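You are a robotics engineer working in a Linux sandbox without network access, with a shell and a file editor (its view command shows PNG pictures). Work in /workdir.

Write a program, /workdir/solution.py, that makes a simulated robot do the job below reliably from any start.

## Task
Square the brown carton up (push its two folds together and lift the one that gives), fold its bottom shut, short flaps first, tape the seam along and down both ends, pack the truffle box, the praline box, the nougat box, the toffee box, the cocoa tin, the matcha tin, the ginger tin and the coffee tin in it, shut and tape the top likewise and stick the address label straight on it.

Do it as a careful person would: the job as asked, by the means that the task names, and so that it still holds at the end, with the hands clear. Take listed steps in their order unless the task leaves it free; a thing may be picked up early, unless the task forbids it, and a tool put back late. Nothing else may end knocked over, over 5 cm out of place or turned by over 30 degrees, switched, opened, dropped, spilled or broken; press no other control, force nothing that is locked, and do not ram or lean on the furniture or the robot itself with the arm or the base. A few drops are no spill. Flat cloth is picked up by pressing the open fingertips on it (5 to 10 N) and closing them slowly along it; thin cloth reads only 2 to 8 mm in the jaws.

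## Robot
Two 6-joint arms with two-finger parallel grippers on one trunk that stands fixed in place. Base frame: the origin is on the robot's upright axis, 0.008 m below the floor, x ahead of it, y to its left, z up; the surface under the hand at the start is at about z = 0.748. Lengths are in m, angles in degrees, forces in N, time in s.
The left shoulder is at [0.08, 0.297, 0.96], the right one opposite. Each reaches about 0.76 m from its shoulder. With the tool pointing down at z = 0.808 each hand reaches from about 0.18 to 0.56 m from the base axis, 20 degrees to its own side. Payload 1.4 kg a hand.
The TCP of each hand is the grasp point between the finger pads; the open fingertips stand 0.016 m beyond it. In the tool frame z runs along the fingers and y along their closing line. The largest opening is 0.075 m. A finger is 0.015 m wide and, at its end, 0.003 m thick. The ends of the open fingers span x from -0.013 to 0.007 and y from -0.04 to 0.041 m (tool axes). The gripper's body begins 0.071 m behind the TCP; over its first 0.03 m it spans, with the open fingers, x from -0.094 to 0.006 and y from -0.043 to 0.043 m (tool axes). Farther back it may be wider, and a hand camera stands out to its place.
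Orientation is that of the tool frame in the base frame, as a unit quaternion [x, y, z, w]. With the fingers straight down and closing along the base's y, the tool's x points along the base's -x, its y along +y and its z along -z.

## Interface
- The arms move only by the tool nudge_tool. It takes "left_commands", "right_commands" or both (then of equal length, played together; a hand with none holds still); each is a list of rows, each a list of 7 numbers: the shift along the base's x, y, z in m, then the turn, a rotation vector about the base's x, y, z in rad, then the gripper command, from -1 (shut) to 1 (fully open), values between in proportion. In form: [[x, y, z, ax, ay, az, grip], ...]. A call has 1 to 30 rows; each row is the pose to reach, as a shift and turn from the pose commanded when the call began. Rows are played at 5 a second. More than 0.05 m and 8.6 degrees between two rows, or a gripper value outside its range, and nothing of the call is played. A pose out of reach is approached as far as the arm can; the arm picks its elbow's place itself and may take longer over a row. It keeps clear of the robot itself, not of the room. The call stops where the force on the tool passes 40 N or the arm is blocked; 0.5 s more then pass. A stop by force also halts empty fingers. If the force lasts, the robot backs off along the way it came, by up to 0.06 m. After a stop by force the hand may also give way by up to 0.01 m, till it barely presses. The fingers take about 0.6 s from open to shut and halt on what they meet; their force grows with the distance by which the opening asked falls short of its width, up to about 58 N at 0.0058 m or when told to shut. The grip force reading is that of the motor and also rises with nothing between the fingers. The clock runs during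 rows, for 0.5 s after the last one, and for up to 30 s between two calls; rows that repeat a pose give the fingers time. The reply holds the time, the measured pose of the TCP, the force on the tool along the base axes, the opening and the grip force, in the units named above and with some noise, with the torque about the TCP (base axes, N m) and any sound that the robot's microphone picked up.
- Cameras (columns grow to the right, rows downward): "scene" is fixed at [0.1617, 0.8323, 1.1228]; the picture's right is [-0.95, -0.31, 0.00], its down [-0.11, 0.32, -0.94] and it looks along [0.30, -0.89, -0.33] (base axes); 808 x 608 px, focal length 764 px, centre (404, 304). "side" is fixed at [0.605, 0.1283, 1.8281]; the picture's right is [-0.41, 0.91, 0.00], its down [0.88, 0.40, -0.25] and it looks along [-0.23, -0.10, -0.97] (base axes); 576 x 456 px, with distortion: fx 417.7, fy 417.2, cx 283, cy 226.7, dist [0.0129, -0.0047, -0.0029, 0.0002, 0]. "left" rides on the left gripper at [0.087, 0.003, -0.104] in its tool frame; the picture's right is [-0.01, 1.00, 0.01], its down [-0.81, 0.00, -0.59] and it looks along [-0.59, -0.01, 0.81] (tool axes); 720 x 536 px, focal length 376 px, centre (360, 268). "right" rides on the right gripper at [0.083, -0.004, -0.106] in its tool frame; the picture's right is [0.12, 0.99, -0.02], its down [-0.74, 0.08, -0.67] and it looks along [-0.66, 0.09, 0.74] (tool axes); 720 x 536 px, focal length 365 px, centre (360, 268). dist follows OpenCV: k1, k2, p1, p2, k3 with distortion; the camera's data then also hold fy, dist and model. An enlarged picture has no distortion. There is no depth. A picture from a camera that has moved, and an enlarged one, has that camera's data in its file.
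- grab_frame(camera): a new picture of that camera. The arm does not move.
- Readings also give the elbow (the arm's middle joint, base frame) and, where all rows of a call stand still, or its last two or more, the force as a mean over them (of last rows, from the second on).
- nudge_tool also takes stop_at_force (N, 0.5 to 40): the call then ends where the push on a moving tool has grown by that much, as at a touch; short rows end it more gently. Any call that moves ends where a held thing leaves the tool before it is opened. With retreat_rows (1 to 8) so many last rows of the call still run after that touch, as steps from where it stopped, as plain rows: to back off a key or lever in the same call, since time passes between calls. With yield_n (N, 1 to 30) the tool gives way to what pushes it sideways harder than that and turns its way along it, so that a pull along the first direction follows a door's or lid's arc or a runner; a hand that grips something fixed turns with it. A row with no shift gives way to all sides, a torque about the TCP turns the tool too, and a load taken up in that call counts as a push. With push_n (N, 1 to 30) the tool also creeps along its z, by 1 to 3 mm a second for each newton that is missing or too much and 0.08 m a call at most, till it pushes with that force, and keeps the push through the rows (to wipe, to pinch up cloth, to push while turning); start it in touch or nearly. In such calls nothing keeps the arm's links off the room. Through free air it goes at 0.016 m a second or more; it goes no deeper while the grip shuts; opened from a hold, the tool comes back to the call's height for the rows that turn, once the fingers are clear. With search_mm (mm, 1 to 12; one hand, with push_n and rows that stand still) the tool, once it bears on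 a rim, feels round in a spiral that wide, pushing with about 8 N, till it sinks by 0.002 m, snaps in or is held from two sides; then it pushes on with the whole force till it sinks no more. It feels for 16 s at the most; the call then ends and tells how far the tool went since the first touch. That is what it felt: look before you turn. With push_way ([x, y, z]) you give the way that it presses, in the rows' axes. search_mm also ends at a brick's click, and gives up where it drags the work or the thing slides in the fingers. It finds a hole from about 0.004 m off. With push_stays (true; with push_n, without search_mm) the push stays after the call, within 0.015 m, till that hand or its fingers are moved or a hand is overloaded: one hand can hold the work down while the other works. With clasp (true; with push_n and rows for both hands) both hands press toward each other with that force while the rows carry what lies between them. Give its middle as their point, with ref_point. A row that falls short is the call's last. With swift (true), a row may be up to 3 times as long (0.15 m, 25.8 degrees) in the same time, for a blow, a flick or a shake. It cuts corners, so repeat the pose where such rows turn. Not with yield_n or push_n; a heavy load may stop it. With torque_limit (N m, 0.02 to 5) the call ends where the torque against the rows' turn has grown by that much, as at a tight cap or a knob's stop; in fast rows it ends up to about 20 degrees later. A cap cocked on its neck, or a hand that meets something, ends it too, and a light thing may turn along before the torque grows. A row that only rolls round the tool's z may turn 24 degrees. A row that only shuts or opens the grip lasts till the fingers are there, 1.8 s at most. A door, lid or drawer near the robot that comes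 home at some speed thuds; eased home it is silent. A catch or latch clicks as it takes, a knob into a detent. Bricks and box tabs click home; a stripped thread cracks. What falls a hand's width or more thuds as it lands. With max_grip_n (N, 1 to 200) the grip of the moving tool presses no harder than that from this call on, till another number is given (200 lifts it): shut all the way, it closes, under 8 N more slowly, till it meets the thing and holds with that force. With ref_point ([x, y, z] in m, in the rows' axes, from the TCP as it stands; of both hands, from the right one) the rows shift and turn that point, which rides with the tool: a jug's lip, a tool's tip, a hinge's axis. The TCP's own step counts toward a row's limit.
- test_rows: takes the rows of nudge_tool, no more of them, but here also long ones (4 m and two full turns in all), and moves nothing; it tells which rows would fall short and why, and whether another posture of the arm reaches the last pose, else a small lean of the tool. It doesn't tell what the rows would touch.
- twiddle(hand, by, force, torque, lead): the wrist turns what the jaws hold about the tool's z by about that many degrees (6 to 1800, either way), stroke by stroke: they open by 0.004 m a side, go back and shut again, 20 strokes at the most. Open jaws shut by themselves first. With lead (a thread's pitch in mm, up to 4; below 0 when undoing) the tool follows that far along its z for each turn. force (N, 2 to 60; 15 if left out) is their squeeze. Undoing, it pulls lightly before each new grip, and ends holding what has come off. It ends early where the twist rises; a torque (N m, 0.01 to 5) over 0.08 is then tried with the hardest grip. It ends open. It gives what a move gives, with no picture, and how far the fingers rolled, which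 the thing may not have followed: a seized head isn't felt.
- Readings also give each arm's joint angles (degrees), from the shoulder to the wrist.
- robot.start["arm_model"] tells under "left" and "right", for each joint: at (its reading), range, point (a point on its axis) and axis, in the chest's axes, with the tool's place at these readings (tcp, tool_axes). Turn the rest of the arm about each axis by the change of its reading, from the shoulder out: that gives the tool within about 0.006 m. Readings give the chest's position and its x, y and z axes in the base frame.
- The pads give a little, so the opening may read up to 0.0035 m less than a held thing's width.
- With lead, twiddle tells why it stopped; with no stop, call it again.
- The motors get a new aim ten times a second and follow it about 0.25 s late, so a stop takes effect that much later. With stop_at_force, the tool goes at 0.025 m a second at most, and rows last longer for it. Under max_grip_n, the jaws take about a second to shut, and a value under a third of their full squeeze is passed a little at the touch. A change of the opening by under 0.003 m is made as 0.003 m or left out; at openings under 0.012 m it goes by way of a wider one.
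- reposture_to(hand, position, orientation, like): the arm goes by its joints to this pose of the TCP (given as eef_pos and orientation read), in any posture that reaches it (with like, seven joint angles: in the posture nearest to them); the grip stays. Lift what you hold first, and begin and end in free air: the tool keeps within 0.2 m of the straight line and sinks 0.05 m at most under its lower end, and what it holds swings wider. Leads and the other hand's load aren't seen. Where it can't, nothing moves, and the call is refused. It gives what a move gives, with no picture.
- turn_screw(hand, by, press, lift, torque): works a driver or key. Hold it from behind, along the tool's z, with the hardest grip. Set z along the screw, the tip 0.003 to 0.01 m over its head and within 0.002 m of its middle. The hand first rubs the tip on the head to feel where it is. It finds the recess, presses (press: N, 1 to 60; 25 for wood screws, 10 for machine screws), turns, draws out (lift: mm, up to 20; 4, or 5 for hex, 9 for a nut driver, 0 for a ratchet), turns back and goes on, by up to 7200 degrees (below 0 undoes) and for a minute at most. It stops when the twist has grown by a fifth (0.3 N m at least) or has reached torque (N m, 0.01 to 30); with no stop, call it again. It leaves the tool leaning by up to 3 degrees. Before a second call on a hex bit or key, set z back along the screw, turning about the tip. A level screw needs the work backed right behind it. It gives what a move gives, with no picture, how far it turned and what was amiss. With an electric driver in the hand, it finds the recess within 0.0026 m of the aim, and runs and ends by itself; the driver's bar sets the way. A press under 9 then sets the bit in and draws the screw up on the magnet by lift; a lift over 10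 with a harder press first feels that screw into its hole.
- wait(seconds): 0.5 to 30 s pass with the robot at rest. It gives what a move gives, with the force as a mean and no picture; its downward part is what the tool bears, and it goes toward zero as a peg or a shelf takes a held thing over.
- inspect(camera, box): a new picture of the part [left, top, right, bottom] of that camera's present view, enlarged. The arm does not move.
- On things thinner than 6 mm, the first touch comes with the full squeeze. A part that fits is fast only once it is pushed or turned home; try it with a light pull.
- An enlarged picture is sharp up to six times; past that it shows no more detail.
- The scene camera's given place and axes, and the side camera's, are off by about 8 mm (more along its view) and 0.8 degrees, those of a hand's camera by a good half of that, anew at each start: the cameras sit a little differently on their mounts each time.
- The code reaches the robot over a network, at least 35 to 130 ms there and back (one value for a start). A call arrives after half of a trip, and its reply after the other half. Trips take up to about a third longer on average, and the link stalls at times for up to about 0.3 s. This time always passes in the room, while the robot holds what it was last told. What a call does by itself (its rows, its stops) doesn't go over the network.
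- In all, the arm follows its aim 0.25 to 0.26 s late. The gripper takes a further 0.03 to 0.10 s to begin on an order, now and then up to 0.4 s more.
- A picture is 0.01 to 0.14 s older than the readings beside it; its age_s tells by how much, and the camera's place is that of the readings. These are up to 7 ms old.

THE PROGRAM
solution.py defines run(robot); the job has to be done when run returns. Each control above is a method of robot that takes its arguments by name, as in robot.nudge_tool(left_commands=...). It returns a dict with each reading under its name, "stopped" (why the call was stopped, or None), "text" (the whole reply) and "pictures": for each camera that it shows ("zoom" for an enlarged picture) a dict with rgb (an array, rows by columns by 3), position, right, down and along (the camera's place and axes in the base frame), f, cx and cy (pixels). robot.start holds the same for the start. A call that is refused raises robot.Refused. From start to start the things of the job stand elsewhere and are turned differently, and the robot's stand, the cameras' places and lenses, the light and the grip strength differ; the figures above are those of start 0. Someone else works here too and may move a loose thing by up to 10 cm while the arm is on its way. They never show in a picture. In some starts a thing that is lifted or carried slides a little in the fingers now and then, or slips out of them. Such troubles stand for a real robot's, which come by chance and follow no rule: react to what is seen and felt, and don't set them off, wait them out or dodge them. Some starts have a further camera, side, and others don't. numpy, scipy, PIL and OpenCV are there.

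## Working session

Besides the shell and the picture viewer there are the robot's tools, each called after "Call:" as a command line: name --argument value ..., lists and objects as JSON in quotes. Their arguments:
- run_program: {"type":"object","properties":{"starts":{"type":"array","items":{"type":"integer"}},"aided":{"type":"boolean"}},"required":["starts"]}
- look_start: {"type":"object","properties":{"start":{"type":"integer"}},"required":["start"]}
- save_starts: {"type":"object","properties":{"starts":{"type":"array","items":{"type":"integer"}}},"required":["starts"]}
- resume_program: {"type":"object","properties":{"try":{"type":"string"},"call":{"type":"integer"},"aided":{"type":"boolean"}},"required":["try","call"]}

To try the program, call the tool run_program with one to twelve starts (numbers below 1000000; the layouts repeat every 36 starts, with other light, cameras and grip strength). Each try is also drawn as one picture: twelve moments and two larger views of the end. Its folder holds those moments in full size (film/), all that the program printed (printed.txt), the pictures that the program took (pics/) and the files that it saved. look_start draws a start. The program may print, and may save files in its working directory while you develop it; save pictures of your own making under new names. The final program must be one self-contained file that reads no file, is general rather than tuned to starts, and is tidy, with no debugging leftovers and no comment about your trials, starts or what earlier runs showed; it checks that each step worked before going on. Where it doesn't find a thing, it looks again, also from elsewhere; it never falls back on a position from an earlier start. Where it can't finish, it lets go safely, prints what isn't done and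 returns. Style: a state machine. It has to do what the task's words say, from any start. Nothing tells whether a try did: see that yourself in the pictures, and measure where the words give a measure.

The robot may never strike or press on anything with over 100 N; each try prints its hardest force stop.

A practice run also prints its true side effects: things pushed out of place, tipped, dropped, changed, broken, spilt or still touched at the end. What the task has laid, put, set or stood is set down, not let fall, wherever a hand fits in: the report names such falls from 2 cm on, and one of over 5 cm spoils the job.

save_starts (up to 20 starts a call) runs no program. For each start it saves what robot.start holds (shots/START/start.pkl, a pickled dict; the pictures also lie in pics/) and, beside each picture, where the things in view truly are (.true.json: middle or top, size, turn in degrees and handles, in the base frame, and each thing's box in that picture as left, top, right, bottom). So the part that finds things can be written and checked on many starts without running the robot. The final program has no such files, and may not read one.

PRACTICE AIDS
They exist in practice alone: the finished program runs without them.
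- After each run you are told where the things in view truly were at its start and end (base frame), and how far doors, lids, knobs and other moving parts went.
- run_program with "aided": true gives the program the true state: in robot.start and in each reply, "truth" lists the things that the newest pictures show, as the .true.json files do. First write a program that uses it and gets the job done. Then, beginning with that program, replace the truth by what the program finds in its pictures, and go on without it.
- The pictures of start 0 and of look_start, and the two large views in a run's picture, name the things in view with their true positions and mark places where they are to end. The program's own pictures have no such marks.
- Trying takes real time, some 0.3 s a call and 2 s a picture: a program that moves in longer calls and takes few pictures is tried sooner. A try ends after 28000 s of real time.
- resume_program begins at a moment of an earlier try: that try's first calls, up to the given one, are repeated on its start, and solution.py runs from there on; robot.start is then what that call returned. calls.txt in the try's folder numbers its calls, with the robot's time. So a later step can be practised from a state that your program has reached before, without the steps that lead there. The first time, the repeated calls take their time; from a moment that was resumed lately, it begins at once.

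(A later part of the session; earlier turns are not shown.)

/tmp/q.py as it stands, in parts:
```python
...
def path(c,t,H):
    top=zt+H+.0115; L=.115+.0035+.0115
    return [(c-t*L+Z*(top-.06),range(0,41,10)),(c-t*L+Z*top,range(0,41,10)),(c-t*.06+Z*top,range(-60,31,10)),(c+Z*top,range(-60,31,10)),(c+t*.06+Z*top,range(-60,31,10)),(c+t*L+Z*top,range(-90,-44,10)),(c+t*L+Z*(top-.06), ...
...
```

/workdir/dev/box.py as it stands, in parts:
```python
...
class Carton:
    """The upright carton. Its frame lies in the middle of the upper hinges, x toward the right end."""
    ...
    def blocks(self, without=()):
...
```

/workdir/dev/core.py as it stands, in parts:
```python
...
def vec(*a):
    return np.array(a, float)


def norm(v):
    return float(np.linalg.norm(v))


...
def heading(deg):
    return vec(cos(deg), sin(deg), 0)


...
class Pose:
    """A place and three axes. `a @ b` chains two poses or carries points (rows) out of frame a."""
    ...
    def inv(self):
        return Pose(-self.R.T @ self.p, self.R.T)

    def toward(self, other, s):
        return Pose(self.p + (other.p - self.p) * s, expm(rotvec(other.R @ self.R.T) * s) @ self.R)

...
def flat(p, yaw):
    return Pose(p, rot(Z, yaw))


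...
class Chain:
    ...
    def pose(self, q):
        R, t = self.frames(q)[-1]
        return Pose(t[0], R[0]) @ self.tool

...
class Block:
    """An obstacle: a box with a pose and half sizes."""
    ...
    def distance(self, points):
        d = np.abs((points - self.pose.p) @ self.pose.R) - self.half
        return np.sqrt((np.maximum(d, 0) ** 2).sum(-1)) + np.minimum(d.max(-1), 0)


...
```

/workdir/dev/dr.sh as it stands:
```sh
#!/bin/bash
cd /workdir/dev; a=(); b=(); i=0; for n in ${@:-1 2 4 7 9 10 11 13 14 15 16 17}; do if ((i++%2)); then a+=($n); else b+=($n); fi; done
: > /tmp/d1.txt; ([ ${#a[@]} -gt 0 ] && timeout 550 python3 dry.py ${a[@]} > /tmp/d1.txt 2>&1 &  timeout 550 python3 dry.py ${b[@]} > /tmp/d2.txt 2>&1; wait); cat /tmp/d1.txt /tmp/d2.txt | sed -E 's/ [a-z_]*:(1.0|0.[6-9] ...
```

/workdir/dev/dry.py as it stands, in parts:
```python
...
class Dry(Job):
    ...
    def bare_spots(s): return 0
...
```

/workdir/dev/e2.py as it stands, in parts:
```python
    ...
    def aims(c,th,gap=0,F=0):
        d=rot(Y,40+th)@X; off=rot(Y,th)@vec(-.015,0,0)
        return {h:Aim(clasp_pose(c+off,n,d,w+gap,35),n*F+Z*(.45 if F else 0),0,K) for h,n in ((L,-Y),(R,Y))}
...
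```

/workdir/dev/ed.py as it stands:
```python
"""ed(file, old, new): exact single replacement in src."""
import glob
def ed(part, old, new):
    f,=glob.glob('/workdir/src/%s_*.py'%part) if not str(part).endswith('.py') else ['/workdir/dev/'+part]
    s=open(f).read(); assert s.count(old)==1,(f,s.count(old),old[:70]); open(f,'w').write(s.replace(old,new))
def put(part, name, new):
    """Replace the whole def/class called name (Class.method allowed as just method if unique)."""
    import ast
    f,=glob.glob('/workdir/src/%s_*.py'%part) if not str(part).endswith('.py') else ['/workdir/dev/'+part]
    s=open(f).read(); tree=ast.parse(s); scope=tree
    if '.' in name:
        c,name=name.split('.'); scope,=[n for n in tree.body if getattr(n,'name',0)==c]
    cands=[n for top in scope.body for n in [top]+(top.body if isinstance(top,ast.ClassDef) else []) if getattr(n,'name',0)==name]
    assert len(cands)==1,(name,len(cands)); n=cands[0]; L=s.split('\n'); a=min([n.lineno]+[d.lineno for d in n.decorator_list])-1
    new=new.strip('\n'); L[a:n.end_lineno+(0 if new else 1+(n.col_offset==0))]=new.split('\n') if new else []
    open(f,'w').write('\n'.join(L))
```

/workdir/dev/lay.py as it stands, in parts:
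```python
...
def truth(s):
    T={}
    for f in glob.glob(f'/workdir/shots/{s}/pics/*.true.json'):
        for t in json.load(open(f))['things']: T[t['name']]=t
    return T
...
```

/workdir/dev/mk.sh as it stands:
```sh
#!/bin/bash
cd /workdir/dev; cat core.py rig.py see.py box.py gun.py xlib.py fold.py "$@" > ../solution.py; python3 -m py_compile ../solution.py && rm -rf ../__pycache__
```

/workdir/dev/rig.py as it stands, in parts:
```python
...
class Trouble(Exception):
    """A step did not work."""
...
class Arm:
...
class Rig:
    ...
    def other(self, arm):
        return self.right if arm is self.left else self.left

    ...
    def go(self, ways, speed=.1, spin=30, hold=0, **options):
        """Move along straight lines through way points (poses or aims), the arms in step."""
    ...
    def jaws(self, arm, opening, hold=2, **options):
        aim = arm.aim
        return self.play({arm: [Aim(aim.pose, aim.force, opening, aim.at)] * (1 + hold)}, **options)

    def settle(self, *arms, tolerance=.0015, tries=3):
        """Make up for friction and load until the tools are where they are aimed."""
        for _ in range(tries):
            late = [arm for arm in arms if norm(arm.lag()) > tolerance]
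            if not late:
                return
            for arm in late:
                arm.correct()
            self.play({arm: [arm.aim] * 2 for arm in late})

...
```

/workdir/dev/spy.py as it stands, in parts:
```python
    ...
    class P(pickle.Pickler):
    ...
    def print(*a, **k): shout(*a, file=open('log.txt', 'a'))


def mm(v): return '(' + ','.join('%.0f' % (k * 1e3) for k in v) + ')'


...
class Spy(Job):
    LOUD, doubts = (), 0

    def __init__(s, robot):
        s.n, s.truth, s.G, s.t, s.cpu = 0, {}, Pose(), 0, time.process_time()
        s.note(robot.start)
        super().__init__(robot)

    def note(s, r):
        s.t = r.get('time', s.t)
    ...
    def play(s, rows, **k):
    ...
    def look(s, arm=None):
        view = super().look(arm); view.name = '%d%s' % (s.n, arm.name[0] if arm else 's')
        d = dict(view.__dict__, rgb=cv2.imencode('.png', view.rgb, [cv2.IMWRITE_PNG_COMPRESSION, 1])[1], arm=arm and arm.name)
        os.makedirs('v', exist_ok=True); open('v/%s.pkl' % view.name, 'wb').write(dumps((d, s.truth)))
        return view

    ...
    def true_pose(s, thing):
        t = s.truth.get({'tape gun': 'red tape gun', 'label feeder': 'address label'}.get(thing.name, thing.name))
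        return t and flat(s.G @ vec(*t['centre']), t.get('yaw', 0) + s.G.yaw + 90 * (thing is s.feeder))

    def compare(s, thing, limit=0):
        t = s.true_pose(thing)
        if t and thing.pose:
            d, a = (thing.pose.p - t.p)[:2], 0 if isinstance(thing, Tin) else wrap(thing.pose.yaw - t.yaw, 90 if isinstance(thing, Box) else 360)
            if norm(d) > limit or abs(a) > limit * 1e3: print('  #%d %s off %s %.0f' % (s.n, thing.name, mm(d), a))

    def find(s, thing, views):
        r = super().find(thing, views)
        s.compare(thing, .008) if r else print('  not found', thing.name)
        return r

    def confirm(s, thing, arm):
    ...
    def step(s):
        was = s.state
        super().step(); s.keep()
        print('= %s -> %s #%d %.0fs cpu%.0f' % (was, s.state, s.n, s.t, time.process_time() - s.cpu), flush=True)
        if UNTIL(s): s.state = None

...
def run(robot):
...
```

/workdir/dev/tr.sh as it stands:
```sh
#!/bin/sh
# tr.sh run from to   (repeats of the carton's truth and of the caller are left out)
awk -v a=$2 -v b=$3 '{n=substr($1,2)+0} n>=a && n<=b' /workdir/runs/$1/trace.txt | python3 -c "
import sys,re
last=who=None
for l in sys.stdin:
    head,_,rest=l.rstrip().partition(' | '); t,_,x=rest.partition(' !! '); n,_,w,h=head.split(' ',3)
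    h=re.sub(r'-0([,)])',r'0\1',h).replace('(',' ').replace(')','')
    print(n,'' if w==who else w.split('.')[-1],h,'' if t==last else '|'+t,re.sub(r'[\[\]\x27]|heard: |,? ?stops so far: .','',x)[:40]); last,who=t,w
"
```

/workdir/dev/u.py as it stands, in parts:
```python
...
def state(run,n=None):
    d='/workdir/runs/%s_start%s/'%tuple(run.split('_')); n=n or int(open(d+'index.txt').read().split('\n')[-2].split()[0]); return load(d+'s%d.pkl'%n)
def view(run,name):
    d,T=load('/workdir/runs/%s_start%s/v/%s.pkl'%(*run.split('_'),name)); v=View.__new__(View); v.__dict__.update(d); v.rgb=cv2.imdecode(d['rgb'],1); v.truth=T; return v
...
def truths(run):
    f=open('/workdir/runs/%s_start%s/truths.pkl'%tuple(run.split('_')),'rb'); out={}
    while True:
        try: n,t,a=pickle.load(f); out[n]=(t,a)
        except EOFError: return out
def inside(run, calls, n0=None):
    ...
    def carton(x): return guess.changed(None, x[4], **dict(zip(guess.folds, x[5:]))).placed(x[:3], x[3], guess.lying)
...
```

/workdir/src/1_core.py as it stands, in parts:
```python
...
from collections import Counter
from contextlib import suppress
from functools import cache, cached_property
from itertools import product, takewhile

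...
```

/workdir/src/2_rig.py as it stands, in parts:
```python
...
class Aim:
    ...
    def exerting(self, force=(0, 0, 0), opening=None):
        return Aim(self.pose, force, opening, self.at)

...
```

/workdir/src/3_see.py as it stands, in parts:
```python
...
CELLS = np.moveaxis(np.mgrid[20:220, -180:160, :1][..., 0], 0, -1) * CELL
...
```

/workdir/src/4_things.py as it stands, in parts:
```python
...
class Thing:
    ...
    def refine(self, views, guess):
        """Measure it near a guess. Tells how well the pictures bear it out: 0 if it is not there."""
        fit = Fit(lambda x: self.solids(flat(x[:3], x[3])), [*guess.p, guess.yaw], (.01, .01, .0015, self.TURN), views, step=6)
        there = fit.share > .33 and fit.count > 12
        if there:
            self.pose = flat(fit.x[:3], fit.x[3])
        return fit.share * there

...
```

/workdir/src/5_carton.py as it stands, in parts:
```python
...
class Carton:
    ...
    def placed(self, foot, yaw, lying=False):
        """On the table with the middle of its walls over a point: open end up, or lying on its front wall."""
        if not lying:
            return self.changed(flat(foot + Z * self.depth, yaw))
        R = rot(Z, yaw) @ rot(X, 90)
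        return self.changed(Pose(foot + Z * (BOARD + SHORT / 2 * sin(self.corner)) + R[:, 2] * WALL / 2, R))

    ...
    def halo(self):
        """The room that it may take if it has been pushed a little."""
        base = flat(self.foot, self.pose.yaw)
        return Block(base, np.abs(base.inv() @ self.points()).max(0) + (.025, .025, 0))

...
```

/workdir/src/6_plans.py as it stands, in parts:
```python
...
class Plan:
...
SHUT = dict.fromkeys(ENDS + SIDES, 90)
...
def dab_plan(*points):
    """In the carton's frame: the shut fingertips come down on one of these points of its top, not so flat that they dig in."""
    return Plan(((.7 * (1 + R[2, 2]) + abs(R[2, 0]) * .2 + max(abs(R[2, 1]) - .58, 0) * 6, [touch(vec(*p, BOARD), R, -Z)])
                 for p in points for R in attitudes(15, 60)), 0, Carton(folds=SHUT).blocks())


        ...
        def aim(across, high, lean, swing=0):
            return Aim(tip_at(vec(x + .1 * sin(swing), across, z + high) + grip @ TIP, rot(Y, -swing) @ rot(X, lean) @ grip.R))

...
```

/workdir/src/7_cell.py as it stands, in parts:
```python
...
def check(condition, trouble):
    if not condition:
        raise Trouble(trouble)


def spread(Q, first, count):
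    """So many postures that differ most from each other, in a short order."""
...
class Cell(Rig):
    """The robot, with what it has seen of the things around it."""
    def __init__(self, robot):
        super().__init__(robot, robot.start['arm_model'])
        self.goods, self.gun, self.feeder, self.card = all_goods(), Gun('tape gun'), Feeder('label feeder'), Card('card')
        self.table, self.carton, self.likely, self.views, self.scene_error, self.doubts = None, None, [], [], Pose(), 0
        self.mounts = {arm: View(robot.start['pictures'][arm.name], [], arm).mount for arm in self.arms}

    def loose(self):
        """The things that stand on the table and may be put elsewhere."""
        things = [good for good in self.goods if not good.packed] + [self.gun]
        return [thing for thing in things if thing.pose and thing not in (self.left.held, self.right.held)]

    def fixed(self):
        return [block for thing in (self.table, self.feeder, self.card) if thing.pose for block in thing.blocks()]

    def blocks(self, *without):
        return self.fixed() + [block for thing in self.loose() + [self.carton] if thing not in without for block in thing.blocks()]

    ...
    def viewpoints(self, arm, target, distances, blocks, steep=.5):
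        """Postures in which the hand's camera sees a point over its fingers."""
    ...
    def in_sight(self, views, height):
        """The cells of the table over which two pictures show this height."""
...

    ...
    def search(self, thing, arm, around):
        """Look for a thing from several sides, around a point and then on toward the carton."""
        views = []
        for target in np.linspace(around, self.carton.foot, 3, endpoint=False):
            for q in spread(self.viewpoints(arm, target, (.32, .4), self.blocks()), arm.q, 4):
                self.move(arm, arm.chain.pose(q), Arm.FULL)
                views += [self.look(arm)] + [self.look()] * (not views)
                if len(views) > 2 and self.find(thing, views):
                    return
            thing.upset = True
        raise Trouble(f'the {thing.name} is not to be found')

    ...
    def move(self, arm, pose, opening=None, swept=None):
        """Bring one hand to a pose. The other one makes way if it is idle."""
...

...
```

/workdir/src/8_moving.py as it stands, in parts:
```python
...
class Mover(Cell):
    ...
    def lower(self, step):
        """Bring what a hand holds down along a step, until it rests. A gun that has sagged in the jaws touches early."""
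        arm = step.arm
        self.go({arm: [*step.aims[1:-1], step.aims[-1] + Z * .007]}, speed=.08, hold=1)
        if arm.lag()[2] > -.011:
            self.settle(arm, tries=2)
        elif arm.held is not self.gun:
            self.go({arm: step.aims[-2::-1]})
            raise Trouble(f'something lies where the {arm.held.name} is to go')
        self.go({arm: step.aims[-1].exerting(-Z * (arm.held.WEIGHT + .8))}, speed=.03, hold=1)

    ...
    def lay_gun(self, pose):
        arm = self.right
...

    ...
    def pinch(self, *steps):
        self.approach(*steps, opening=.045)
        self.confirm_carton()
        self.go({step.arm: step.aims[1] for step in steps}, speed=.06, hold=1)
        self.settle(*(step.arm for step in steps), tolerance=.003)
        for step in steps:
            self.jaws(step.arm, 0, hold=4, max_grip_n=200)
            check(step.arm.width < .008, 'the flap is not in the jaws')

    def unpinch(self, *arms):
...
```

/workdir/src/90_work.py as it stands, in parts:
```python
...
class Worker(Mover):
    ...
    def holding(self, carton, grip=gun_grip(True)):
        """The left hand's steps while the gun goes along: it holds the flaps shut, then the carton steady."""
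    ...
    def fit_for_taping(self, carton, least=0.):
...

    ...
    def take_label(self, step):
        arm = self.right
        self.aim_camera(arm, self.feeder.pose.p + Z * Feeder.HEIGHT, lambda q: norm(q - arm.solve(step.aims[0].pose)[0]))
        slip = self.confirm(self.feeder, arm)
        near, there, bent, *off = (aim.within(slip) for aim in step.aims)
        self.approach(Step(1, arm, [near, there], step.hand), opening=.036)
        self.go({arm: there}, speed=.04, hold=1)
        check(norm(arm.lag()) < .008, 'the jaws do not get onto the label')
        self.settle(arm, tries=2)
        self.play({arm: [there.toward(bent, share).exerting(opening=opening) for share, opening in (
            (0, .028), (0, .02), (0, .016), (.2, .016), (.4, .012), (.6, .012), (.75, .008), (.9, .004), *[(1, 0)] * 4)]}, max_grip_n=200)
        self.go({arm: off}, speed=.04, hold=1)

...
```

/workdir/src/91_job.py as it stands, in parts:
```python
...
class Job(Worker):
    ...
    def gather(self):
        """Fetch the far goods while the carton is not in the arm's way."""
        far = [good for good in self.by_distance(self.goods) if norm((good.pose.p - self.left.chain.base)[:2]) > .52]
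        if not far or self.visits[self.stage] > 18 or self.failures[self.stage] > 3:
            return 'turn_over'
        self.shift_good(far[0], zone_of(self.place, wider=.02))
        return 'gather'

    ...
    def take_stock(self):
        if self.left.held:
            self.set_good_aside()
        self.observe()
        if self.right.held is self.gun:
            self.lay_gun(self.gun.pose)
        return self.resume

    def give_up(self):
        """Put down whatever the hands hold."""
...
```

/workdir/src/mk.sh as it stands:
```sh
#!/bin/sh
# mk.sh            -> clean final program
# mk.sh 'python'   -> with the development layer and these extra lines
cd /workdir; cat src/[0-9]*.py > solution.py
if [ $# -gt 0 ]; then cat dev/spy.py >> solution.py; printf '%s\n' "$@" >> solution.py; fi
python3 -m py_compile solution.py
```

```bash
cd /workdir && dev/q <<'E'
from ed import *
ed(1,'from contextlib import suppress\n','from contextlib import suppress\nfrom copy import copy\n')
put(7,'Cell.find','''    def find(self, thing, views, allowed=True):
        """Seek a thing on the table. A good is sought where nothing else stands."""
        allowed = allowed & (self.table.inside(CELLS) > -.03)
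        if isinstance(thing, Good):
            allowed &= self.in_sight(views, .02)
            for block in [block for other in self.loose() if other.name != thing.name for block in other.blocks()]:
                allowed &= block.distance(CELLS + Z * (self.table.z + .02)) > .012
        return thing.find(views, self.table.z, allowed)

    def goods_moved(self, views):
        """Follow the goods that these pictures show at another place than the known one. Tells whether there are any."""
        moved, free = False, self.carton.halo().distance(CELLS + Z * self.table.z) > -.01
        for good in [thing for thing in self.loose() if thing is not self.gun]:
            trial, near = copy(good), np.linalg.norm((CELLS - good.pose.p)[..., :2], axis=2) < .13
            if (trial.refine(views, good.pose) or self.find(trial, views, near & free)) and norm(trial.pose.p - good.pose.p) > .018:
                good.pose, good.lying, moved = trial.pose, trial.lying, True
        return moved
''')
ed('spy.py','''    def find(s, thing, views):
        r = super().find(thing, views)
        s.compare(thing, .008) if r else print('  not found', thing.name)
        return r
''','''    def find(s, thing, views, allowed=True):
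        r = super().find(thing, views, allowed)
        if allowed is True: s.compare(thing, .008) if r else print('  not found', thing.name)
        return r

    def goods_moved(s, views):
        was = [g.pose for g in s.goods]; r = super().goods_moved(views)
        for g, p in zip(s.goods, was):
            if g.pose is not p: print('  #%d MOVED %s by %s' % (s.n, g.name, mm(g.pose.p - p.p))); s.compare(g)
        return r
''')
E
cat > dev/w1.py <<'E'
from u import *
def test(run):
    out=[]; d='/workdir/runs/%s_start%s/'%tuple(run.split('_'))
    S=sorted({int(l.split()[0]) for l in open(d+'index.txt')}); names=[os.path.basename(f)[:-4] for f in glob.glob(d+'v/*.pkl')]
    rng=np.random.default_rng(0)
    for n in sorted(int(k[:-1]) for k in names if k.endswith('s'))[1::2]:
        if n<S[0]: continue
        job=state(run,max(k for k in S if k<=n))
        if job.done>=4: break
        nx=state(run,min(k for k in S if k>=n))
        V=[view(run,k) for k in ('%dl'%(n-2),'%dl'%(n-1),'%ds'%n) if k in names]
        job.truth=V[-1].truth; job.left.held=None
        if min(k for k in S if k>=n)==n: job.carton=nx.carton
        for g in job.goods:
            t=job.truth[g.name]; p=job.true_pose(g)
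            g.packed=g.packed or p.p[2]-job.table.z>.03
            if not g.packed and norm((p.p-g.pose.p)[:2])>.014: g.pose=flat((*p.p[:2],job.table.z),p.yaw)
        L=[g for g in job.goods if not g.packed]; P=[g.pose for g in L]
        if not L: continue
        k=rng.integers(len(L)); L[k].pose=P[k]+heading(rng.uniform(0,360))*rng.uniform(.03,.1); fake=L[k].pose
        t=time.time(); Cell.goods_moved(job,V); t=time.time()-t
        for i,(g,p) in enumerate(zip(L,P)):
            if i==k: out.append((run,n,g.name,'hit' if norm(g.pose.p-p.p)<.016 else 'miss' if g.pose is fake else 'WRONG',mm(g.pose.p-p.p),t))
            elif g.pose is not p: out.append((run,n,g.name,'FALSE',mm(g.pose.p-p.p),mm(job.true_pose(g).p-p.p)))
    return out
if __name__=='__main__':
    from multiprocessing import Pool
    R=sum(Pool(3).map(test,['102_%d'%s for s in (36,37,39,40,41,42,45,47,50,51)]),[])
    print(Counter(r[3] for r in R), np.mean([r[5] for r in R if r[3]=='hit']))
    for r in R:
        if r[3]!='hit': print(*r[:5],r[5] if r[3]=='FALSE' else '')
E
nproc; cd dev; time python3 w1.py 2>&1 | tail -70
```

```text
2
102_45 456 toffee box miss (11,73,0) 
102_45 514 coffee tin miss (76,44,0) 
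102_45 566 ginger tin miss (6,91,0) 
102_45 608 ginger tin miss (36,50,0) 
102_45 630 ginger tin miss (13,-44,0) 
102_47 61 ginger tin miss (-4,33,0) 
102_47 85 matcha tin miss (86,9,0) 
102_47 102 matcha tin miss (-64,-50,0) 
102_47 119 coffee tin miss (-92,-26,0) 
102_47 140 nougat box miss (90,2,0) 
102_47 162 ginger tin miss (79,17,0) 
102_47 176 ginger tin miss (44,-51,0) 
102_47 193 praline box miss (-18,57,0) 
102_47 212 toffee box miss (55,54,0) 
102_47 232 truffle box miss (-44,-58,0) 
102_47 249 ginger tin miss (99,-2,0) 
102_47 356 toffee box miss (-30,-69,0) 
102_47 369 ginger tin miss (-30,25,0) 
102_47 381 matcha tin miss (-12,-66,0) 
102_47 397 toffee box miss (-92,8,0) 
102_47 437 praline box miss (50,-22,0) 
102_47 478 ginger tin miss (-31,64,0) 
102_47 505 matcha tin miss (-30,49,0) 
102_47 538 matcha tin miss (11,73,0) 
102_47 590 ginger tin miss (76,44,0) 
102_47 635 cocoa tin miss (11,-45,0) 
102_47 645 cocoa tin miss (24,-24,0) 
102_50 117 ginger tin miss (-4,33,0) 
102_50 139 matcha tin miss (86,9,0) 
102_50 150 matcha tin miss (-64,-50,0) 
102_50 167 coffee tin miss (-92,-26,0) 
102_50 184 nougat box miss (90,2,0) 
102_50 206 ginger tin miss (79,17,0) 
102_50 227 ginger tin miss (44,-51,0) 
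102_50 242 praline box miss (-18,57,0) 
102_50 259 toffee box miss (55,54,0) 
102_50 279 truffle box miss (-44,-58,0) 
102_50 299 ginger tin miss (99,-2,0) 
102_50 316 toffee box miss (-30,-69,0) 
102_50 393 ginger tin miss (-30,25,0) 
102_50 405 matcha tin miss (-12,-66,0) 
102_50 418 toffee box miss (-92,8,0) 
102_50 431 nougat box miss (50,-22,0) 
102_50 447 matcha tin miss (-31,64,0) 
102_50 488 matcha tin miss (-30,49,0) 
102_50 544 matcha tin miss (11,73,0) 
102_50 599 coffee tin miss (76,44,0) 
102_51 77 ginger tin miss (-4,33,0) 
102_51 115 matcha tin miss (-64,-50,0) 
102_51 131 coffee tin miss (-92,-26,0) 
102_51 153 nougat box miss (90,2,0) 
102_51 166 ginger tin miss (79,17,0) 
102_51 188 ginger tin miss (44,-51,0) 
102_51 204 praline box miss (-18,57,0) 
102_51 217 toffee box miss (55,54,0) 
102_51 234 truffle box miss (-44,-58,0) 
102_51 254 ginger tin miss (99,-2,0) 
102_51 274 toffee box miss (-30,-69,0) 
102_51 293 ginger tin miss (-30,25,0) 
102_51 394 toffee box miss (-92,8,0) 
102_51 408 nougat box miss (50,-22,0) 
102_51 421 matcha tin miss (-31,64,0) 
102_51 441 cocoa tin miss (-30,49,0) 
102_51 495 nougat box miss (11,73,0) 
102_51 508 coffee tin miss (76,44,0) 
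102_51 522 toffee box miss (6,91,0) 
102_51 598 matcha tin miss (-82,26,0) 
102_51 629 truffle box miss (4,33,0) 
102_51 687 matcha tin miss (12,34,0) 
102_51 781 cocoa tin miss (-21,-39,0) 
real	0m52.943s
user	1m33.510s
sys	0m5.924s
```

```bash
cd /workdir && dev/q <<'E'
from ed import *
ed(7,'self.find(trial, views, near & free)','self.find(trial, views * 2, near & free)')
E
cd dev; time python3 w1.py > /tmp/w1.txt 2>&1; head -1 /tmp/w1.txt; grep -v miss /tmp/w1.txt | head -30; grep miss /tmp/w1.txt | awk '{print $3}' | sort | uniq -c
```

```text
Counter({'miss': 117, 'hit': 89, 'FALSE': 23, 'WRONG': 6}) 0.9621353390511502
102_36 254 toffee box WRONG (-6,-36,-0) 
102_39 222 praline box WRONG (2,-25,-0) 
102_39 239 ginger tin FALSE (-126,-28,0) (-4,-1,19)
102_39 363 toffee box FALSE (-125,24,0) (1,13,18)
102_41 215 praline box WRONG (-6,-21,-0) 
102_41 413 praline box FALSE (-10,-25,0) (0,-1,18)
102_42 98 truffle box FALSE (-19,-21,1) (-1,1,19)
102_42 267 truffle box FALSE (-4,-29,1) (-1,1,19)
102_42 267 nougat box FALSE (-5,-36,0) (-2,-2,18)
102_42 370 truffle box FALSE (-6,-30,1) (-1,1,19)
102_42 380 truffle box FALSE (-5,-27,1) (-1,1,19)
102_42 393 truffle box FALSE (-1,-26,1) (-1,1,19)
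102_42 430 truffle box FALSE (-2,-25,1) (-1,1,19)
102_42 485 truffle box FALSE (-2,-25,1) (-1,1,19)
102_45 131 praline box FALSE (-3,-79,0) (-3,-2,18)
102_45 171 praline box FALSE (-3,-88,0) (-3,-2,18)
102_45 192 praline box FALSE (-4,-88,0) (-3,-2,18)
102_45 223 praline box FALSE (-4,-88,0) (-3,-2,18)
102_45 243 praline box FALSE (-4,-88,0) (-3,-2,18)
102_45 265 praline box FALSE (-4,-88,0) (-3,-2,18)
102_45 286 praline box FALSE (-4,-88,0) (-3,-2,18)
102_45 345 matcha tin WRONG (-0,-19,0) 
102_45 371 praline box FALSE (-4,-89,0) (-3,-2,18)
102_45 384 praline box FALSE (-5,-93,0) (-3,-2,18)
102_47 85 nougat box FALSE (-2,19,-0) (1,1,18)
102_47 369 praline box FALSE (-12,-25,-0) (-0,1,18)
102_47 381 praline box FALSE (-12,-25,-0) (-0,1,18)
102_50 418 toffee box WRONG (-29,-34,0) 
102_51 153 nougat box WRONG (2,21,-0) 
      1 'hit':
      7 cocoa
     11 coffee
     30 ginger
     26 matcha
      8 nougat
      7 praline
     18 toffee
     10 truffle
real	1m21.755s
user	2m21.409s
sys	0m14.487s
```

```bash
cd /workdir && dev/q <<'E'
from ed import *
put(7,'Cell.goods_moved','''    def tour(self, arm, target):
        """Pictures of a point from four sides."""
        for q in spread(self.viewpoints(arm, target, (.32, .4), self.blocks()), arm.q, 4):
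            self.move(arm, arm.chain.pose(q), Arm.FULL)
            yield self.look(arm)

    def review_goods(self):
        """Look the goods over, and follow those that have got elsewhere."""
        goods, self.unknown = [thing for thing in self.loose() if thing is not self.gun], []
        views = [*self.tour(self.left, np.mean([good.pose.p for good in goods], 0)), self.look()] if goods else []
        for good in goods:
            trial, near = copy(good), np.linalg.norm((CELLS - good.pose.p)[..., :2], axis=2) < .14
            if (trial.refine(views, good.pose) or self.find(trial, views, near)) and norm(trial.pose.p - good.pose.p) > .01:
                good.pose, good.lying = trial.pose, trial.lying
''')
ed(7,'''            for q in spread(self.viewpoints(arm, target, (.32, .4), self.blocks()), arm.q, 4):
                self.move(arm, arm.chain.pose(q), Arm.FULL)
                views += [self.look(arm)] + [self.look()] * (not views)
''','''            for view in self.tour(arm, target):
                views += [view] if views else [view, self.look()]
''')
ed(7,'''        return self.fixed() + [block for thing in self.loose() + [self.carton] if thing not in without for block in thing.blocks()]''',
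'''        things = [thing for thing in self.loose() + [self.carton] if thing not in without]
        return self.fixed() + self.unknown + [block for thing in things for block in thing.blocks()]''')
ed(7,'''        self.table, self.carton, self.likely, self.views, self.scene_error, self.doubts = None, None, [], [], Pose(), 0
''','''        self.table, self.carton, self.likely, self.unknown = None, None, [], []
        self.views, self.scene_error, self.doubts = [], Pose(), 0
''')
ed(8,'''            self.go({arm: step.aims[-2::-1]})
            raise Trouble(f'something''','''            self.go({arm: step.aims[-2::-1]})
            self.unknown.append(Block(step.aims[-1].pose @ arm.grip.inv(), (.03, .03, .02)))
            raise Trouble(f'something''')
ed(91,'''        if self.right.held is self.gun:
            self.lay_gun(self.gun.pose)
        return self.resume
''','''        if self.right.held is self.gun:
            self.lay_gun(self.gun.pose)
        self.review_goods()
        return self.resume
''')
ed(91,'''        if not far or self.visits[self.stage] > 18 or self.failures[self.stage] > 3:
            return 'turn_over'
''','''        if not far or self.visits[self.stage] > 18 or self.failures[self.stage] > 3:
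            self.review_goods()
            return 'turn_over'
''')
ed('spy.py','''    def goods_moved(s, views):
        was = [g.pose for g in s.goods]; r = super().goods_moved(views)''','''    def review_goods(s):
        was = [g.pose for g in s.goods]; r = super().review_goods()''')
ed('spy.py','''    LOUD, doubts = (), 0''','''    LOUD, doubts, unknown = (), 0, []''')
E
rm dev/w1.py; dev/tr.sh 102_45 108 126 | cut -c1-170; cat dev/dry.py | cut -c1-200
```

```text
"""Dry run: ideal robot, beliefs are true."""
from u import *
import u, traceback
class Fake:
    class Refused(Exception): pass
    def __init__(s,n):
        s.start=dict(start_of(n)); s.t=0
        s.P={h:Pose(s.start[h+'_eef_pos'],Rotation.from_quat(s.start[h+'_orientation']).as_matrix()) for h in ('left','right')}; s.w={h:.075 for h in s.P}
    def nudge_tool(s,**k):
        r=dict(stopped=None,text='heard: rip')
        for h in s.P:
            if h+'_commands' in k:
                c=k[h+'_commands'][-1]; n=len(k[h+'_commands'])
                s.P[h]=Pose(s.P[h].p+c[:3],expm(c[3:6])@s.P[h].R); s.w[h]=(c[6]+1)/2*.075
            r.update({h+'_eef_pos':s.P[h].p,h+'_orientation':Rotation.from_matrix(s.P[h].R).as_quat(),h+'_ft_force':np.zeros(3),h+'_gripper_width':max(s.w[h],s.job.want.get(h,0)),h+'_gripper_force':0}
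        s.t+=n*.2+.7
        return r
STIFFNESS[:]=1e6
Label.refine=lambda s,v,g: setattr(s,"pose",g) or True
class Dry(Job):
    def __init__(s,n,lay):
        s.want={}; f=Fake(n); f.job=s; super().__init__(f); s.lay=lay; s.out=[]
    def calibrate(s):
        L=s.lay; s.table=Table.__new__(Table); s.table.pose=flat(*L['table']); s.table.z=L['carton'][2]
        s.carton=Carton(corner=2).placed(L['carton'][:3],L['carton'][3],True)
    def find(s,t,views): t.pose=flat((*s.lay[t.name.replace('tape ','').replace('label ','')][0][:2],s.table.z),s.lay[t.name.replace('tape ','').replace('label ','')][1]); return True
    def relocate(s,t,arm,g): t.pose=g; s.want.clear(); s.out.append('D'); return True
    def bare_spots(s): return 0
    def look(s,arm=None):
        s.robot.t+=2; v=View.__new__(View); v.doubt=0; v.given=v.pose=Pose(); return v
    def fit_carton(s,views,guess,*a): return (1.3 if guess is s.carton else .5),guess,{v:Pose() for v in views}
    def confirm(s,t,arm):
        if t is not s.feeder and s.state!='return_gun' or t is s.gun and norm(t.pose.p-s.gun_home.p)>.01: s.want[arm.name]=.046 if isinstance(t,Good) else .02
        return Pose()
    def nudge_gun(s):
        s.gun.refine=lambda *a: True; s.out.append('N'); super().nudge_gun(); s.want.clear()
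    def release(s,arm,o): s.want.pop(arm.name,0); super().release(arm,o)
    def approach(s,*steps,**k):
        s.low=min([s.low]+[st.merit for st in steps]); super().approach(*steps,**k)
    def shift_good(s,g,*a): s.out.append('g'); super().shift_good(g,*a)
    def turn_gun(s,*a): super().turn_gun(*a); s.out.append('GUN%d(%.2f,%.2f,%.0f)'%(s.gun_turned,*s.gun.pose.p[:2],s.gun.pose.yaw))
    def slide(s,g): super().slide(g); s.out.append('S(%.2f,%.2f,%.0f)'%(*g.foot[:2],g.pose.yaw))
    def see_roller(s): return Z
    def carry_toward(s,*t): super().carry_toward(*t); s.out.append('C(%.2f,%.2f,%.0f)'%(*s.carton.pose.p[:2],s.carton.pose.yaw))
def dry(n,lay,tb=False):
    j=Dry(n%100,lay); t0=time.time(); last=None
    try:
        while j.state:
            if j.state!=last: j.low=1; t1=time.time(); last=j.state; k=0
            j.state=getattr(j,j.state)(); k+=1
            check(k<25,'loop')
            if j.state!=last: j.out.append('%s:%.1f'%(last,j.low)+('/%.0fs'%(time.time()-t1) if time.time()-t1>3 else ''))
        r='ok'
    except Trouble as e:
        r='FAIL %s: %s @%s'%(j.state,e,[f.name for f in traceback.extract_tb(e.__traceback__)][2:-1])
    print(n,r,'cpu %.0f sim %.0f'%(time.time()-t0,j.robot.t),' '.join(j.out),flush=True)
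    return j
LAY=pickle.load(open('/workdir/dev/layouts.pkl','rb'))
if __name__=='__main__':
    for n in map(int,sys.argv[1:]) if sys.argv[1:] else LAY: dry(n,LAY[n])awk: fatal: cannot open file `/workdir/runs/102_45/trace.txt' for reading: No such file or directory
```

```bash
cd /workdir && dev/q <<'E'
from ed import *
ed('dry.py','''    def bare_spots(s): return 0
''','''    def bare_spots(s): return 0
    def review_goods(s): list(s.tour(s.left,np.mean([g.pose.p for g in s.goods],0)))
''')
E
dev/tr.sh 102_start45 108 126 | cut -c1-170;  dev/tr.sh 102_start47 88 97 | cut -c1-170; dev/q <<'E'
from u import *
T=truths('102_45')
for n in (112,113,114,122,123,124):
    print(n,[(k[:6],mm(v['centre'][:2]),v['n']) for k,v in T[n][0].items() if k in('ginger tin','cocoa tin','coffee tin')])
E
```

```text
#111 slide l 398,66,-2 e 0,-2,-3 F 0,4,1 w0 r 411,-163,1 e -1,5,0 F -1,-3,0 w0 |T(405,-89,75) y-86 t1 c60 f0/0/0/0? 
#112  l 425,57,-2 e -26,0,-3 F -6,7,4 w0 r 460,-170,2 e -5,10,1 F -3,-3,0 w0 |T(421,-94,75) y-84 t1 c60 f0/0/0/0? 
#113 back_off l 447,82,5 e -2,0,-6 F 2,-1,0 w0 r 467,-201,10 e 0,4,-1 F -7,4,3 w0 |T(424,-94,74) y-84 t0 c59 f0/0/0/0? 
#114 travel l 413,43,231 e 1,1,-1 F -2,2,-2 w75 r 391,-238,229 e 0,0,0 F 4,-1,3 w75 |T(427,-48,80) y-88 t0 c72 f0/0/0/0 
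#118 travel l 293,-47,172 e 1,0,-1 F 1,-1,-5 w45 r 280,-452,232 e 0,1,-1 F 0,0,0 w75  
#122 pinch l 328,-91,152 e -2,0,-1 F -1,1,1 w45 |T(427,-48,80) y-88 t0 c72 f0/0/0/0? 
#123 jaws l 331,-98,167 e 1,-7,14 F 0,0,1 w3 |T(424,-39,74) y-90 t4 c72 f0/0/0/-20? 
#124 carry_toward l 511,-108,237 e -1,-4,8 F 4,-4,7 w3 |T(416,-119,131) y-48 t90 c72 f0/0/0/0? 
#125 settle l 513,-104,237 e 0,0,8 F 2,-2,4 w3 |T(419,-117,132) y-46 t90 c72 f0/0/0/0? 
#126 unpinch l 512,-101,229 e 0,2,0 F 1,-1,2 w35 |T(418,-118,131) y-46 t90 c72 f0/0/0/-5? 
#88 settle l 325,-47,163 e -1,1,0 F 0,0,0 w45 |T(448,17,77) y-63 t0 c67 f0/0/0/0 
#92 pinch l 376,-69,148 e -4,2,-2 F -1,2,2 w45 |T(448,17,77) y-63 t0 c67 f0/0/0/0? 
#93 settle l 381,-71,151 e 0,0,2 F -1,2,0 w45  
#94 jaws l 383,-72,155 e 2,-1,5 F 0,0,0 w3 |T(438,28,72) y-64 t5 c67 f-0/0/0/-13? 
#95 carry_toward l 531,-121,234 e 0,4,5 F -4,3,0 w3 |T(442,-144,131) y-46 t90 c67 f-0/0/0/1? 
#96 settle l 531,-122,234 e 0,3,5 F 1,-2,3 w3 |T(442,-145,131) y-46 t90 c67 f-0/0/0/1? 
#97 unpinch l 533,-125,230 e 2,0,0 F 0,1,1 w35 |T(442,-145,131) y-46 t90 c67 f-0/0/0/-0? 
112 [('cocoa ', '(586,105)', 112), ('ginger', '(509,153)', 112), ('coffee', '(303,121)', 112)]
113 [('cocoa ', '(586,105)', 113), ('ginger', '(509,153)', 113), ('coffee', '(303,121)', 113)]
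114 [('cocoa ', '(586,105)', 114), ('ginger', '(515,182)', 114), ('coffee', '(303,121)', 114)]
122 [('cocoa ', '(586,105)', 122), ('ginger', '(515,182)', 122), ('coffee', '(303,121)', 122)]
123 [('cocoa ', '(602,120)', 123), ('ginger', '(515,182)', 123), ('coffee', '(290,142)', 123)]
124 [('cocoa ', '(602,120)', 124), ('ginger', '(515,182)', 124), ('coffee', '(290,142)', 124)]
```

```bash
cd /workdir && dev/q <<'E'
from ed import *
ed(8,'''        for step in steps:
            self.jaws(step.arm, 0, hold=4, max_grip_n=200)
            check(step.arm.width < .008, 'the flap is not in the jaws')
''','''        for arm in (step.arm for step in steps):
            if self.carton.lying:
                self.nip(arm, arm.aim + Z * .045 * norm(arm.aim.pose.R[:2, 1]))
            else:
                self.jaws(arm, 0, hold=4, max_grip_n=200)
            check(arm.width < .008, 'the flap is not in the jaws')
''')
ed(2,'''    def settle(self, *arms''','''    def nip(self, arm, bent):
        """Close the jaws by degrees on a sheet that lies aslant between them, and go along as they bend it."""
        closing = ((0, .028), (0, .02), (0, .016), (.2, .016), (.4, .012), (.6, .012), (.75, .008), (.9, .004), *[(1, 0)] * 4)
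        self.play({arm: [arm.aim.toward(bent, share).exerting(opening=opening) for share, opening in closing]}, max_grip_n=200)

    def settle(self, *arms''')
ed(90,'''        self.play({arm: [there.toward(bent, share).exerting(opening=opening) for share, opening in (
            (0, .028), (0, .02), (0, .016), (.2, .016), (.4, .012), (.6, .012), (.75, .008), (.9, .004), *[(1, 0)] * 4)]}, max_grip_n=200)
''','''        self.nip(arm, bent)
''')
E
src/mk.sh && time dev/dr.sh 2 6 13 15 16 17 4 9 2>&1 | cut -c1-330; src/mk.sh "def UNTIL(job): return sum(job.failures.values())>8 or job.n>1700"
```

```text
6 ok cpu 27 sim 1581 g GUN1(.47,-.62,28) C(.43,-.13,-46) g g g S(.43,-.13,-76) turn_over:.4/6s C(.42,.05,-120) set_up:.3 pack:.3 C(.48,-.13,-44)
15 ok cpu 26 sim 1642 g GUN1(.44,-.65,20) square:.4 C(.48,-.13,-43) g g g D g g D g D g gather:.0 S(.49,-.13,-76) turn_over:.3/5s C(.46,.05,-120) pack:.3/3s C(.48,-.13,-44)
17 ok cpu 28 sim 1730 g g g g GUN1(.42,-.53,36) square:.3 S(.55,.17,-93) C(.50,.17,-93) C(.42,-.13,-46) stand:.4 g S(.40,-.13,-76) turn_over:.4/6s C(.42,.05,-120) set_up:.4 pack:.3 C(.48,-.13,-44) S(.52,-.10,-44) label:.4 S(.46,-.04,-44)
9 ok cpu 29 sim 1663 g g g N D GUN1(.32,-.70,20) C(.42,-.13,-46) S(.40,-.13,-76) turn_over:.4/6s C(.40,.02,-120) set_up:.5 g pack:.3 C(.48,-.13,-44) S(.34,.08,-74) label:.4/5s
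2 ok cpu 37 sim 1810 g g g g GUN1(.29,-.58,20) square:.3 S(.52,.05,-83) C(.47,.04,-83) C(.45,-.15,-46) stand:.4 g g g g D g D g gather:.0 S(.43,-.16,-76) turn_over:.4/5s C(.44,.04,-96) pack:.2 C(.48,-.13,-44) S(.46,-.10,-59) S(.46,-.07,-59)
13 ok cpu 26 sim 1659 g g GUN1(.43,-.65,20) prepare:.5/7s C(.48,-.13,-43) g g g g D g gather:.0 S(.43,-.13,-76) turn_over:.4/5s C(.46,.05,-120) pack:.3/3s C(.48,-.13,-44)
16 ok cpu 20 sim 1662 g g GUN1(.44,-.59,28) square:.3 C(.43,-.13,-46) g g S(.43,-.13,-76) turn_over:.4/3s C(.40,.04,-96) C(.42,.05,-120) pack:.3 C(.48,-.13,-44) S(.46,-.04,-44)
4 ok cpu 27 sim 1677 g g g g GUN1(.25,-.60,4) S(.43,.11,-69) C(.38,.09,-69) C(.42,-.13,-46) stand:.4 g S(.40,-.13,-76) turn_over:.4/6s C(.42,.05,-120) set_up:.3 pack:.3 C(.48,-.13,-44) S(.43,-.10,-44)
real	1m51.112s
user	3m38.552s
sys	0m0.328s
```

```bash
cd /workdir && dev/q <<'E'
from u import *
job=state('102_40',327)
c=job.carton
for closed in (False,True):
 for yaw in (-50,-46,-42,-38):
  for y in (-.16,-.135,-.11):
    print(closed,yaw,y,'  '.join('%5.2f/%.2f/%.2f'%(s.merit,abs(s.aims[0].pose.R[2,1]) if s.aims else 0,job.fit_for_taping(g)) for x in (.42,.45,.48,.51) for g in [Carton(closed=closed,folds=SHUT).placed(vec(x,y,job.table.z),yaw)] for s in [job.holding(g)[1]]))
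E
```

```text
False -50 -0.16  0.49/0.61/0.49   0.29/0.43/0.29  -1.00/0.00/-1.00  -1.00/0.00/-1.00
False -50 -0.135  0.10/0.43/0.10  -1.00/0.00/-1.00  -1.00/0.00/-1.00  -1.00/0.00/-1.00
False -50 -0.11 -1.00/0.00/-1.00  -1.00/0.00/-1.00  -1.00/0.00/-1.00  -1.00/0.00/-1.00
False -46 -0.16  0.75/0.56/0.75   0.61/0.46/0.61   0.51/0.61/0.51   0.23/0.43/-1.00
False -46 -0.135  0.61/0.43/0.61   0.51/0.61/0.51   0.32/0.43/0.32  -1.00/0.00/-1.00
False -46 -0.11  0.43/0.43/0.43   0.12/0.43/0.12  -1.00/0.00/-1.00  -1.00/0.00/-1.00
False -42 -0.16  0.75/0.56/0.75   0.75/0.56/0.75   0.72/0.56/-1.00   0.61/0.43/-1.00
False -42 -0.135  0.75/0.56/0.75   0.75/0.56/0.75   0.61/0.46/0.16   0.51/0.61/-1.00
False -42 -0.11  0.75/0.56/0.75   0.61/0.43/0.61   0.51/0.61/0.51   0.40/0.61/-1.00
False -38 -0.16  0.75/0.56/0.75   0.75/0.56/0.11   0.75/0.56/-1.00   0.62/0.56/-1.00
False -38 -0.135  0.75/0.56/0.75   0.75/0.56/0.59   0.75/0.56/-1.00   0.69/0.43/-1.00
False -38 -0.11  0.75/0.56/0.75   0.75/0.56/0.75   0.75/0.56/-1.00   0.61/0.46/-1.00
True -50 -0.16  0.61/0.46/-1.00   0.59/0.03/0.59   0.51/0.61/0.51   0.15/0.61/0.15
True -50 -0.135  0.51/0.61/-1.00   0.51/0.61/0.51   0.23/0.61/0.23  -1.00/0.00/-1.00
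True -50 -0.11  0.08/0.43/-1.00   0.11/0.43/0.11  -1.00/0.00/-1.00  -1.00/0.00/-1.00
True -46 -0.16  0.75/0.56/-1.00   0.75/0.56/0.75   0.61/0.46/0.61   0.59/0.03/0.59
True -46 -0.135  0.75/0.56/-1.00   0.65/0.56/0.65   0.59/0.03/0.59   0.51/0.61/0.51
True -46 -0.11  0.61/0.43/-1.00   0.51/0.61/0.51   0.51/0.61/0.51   0.29/0.61/0.29
True -42 -0.16  0.75/0.56/-1.00   0.75/0.56/0.38   0.75/0.56/0.75   0.67/0.43/0.54
True -42 -0.135  0.75/0.56/-1.00   0.75/0.56/0.38   0.75/0.56/0.75   0.61/0.46/0.61
True -42 -0.11  0.75/0.56/-1.00   0.75/0.56/0.38   0.69/0.56/0.69   0.60/0.26/0.60
True -38 -0.16  0.75/0.56/-1.00   0.75/0.56/-1.00   0.75/0.56/0.75   0.75/0.56/-1.00
True -38 -0.135  0.89/0.48/-1.00   0.75/0.56/-1.00   0.75/0.56/0.75   0.75/0.56/-1.00
True -38 -0.11  0.89/0.48/-1.00   0.75/0.56/-1.00   0.75/0.56/0.75   0.75/0.56/0.19
```

```bash
cd /workdir && dev/q <<'E'
from ed import *
ed(6,'max(abs(R[2, 1]) - .58, 0) * 6','max(abs(R[2, 1]) - .62, 0) * 8')
E
dev/q <<'E'
from u import *
job=state('102_42',402)
V=[view('102_42',k) for k in ('400l','406l','402s')]
job.tour=lambda a,t: V[:2]; job.look=lambda: V[2]; job.truth=V[2].truth
job.review_goods()
E
src/mk.sh "def UNTIL(job): return sum(job.failures.values())>8 or job.n>1700"
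```

```text
(no output)
```

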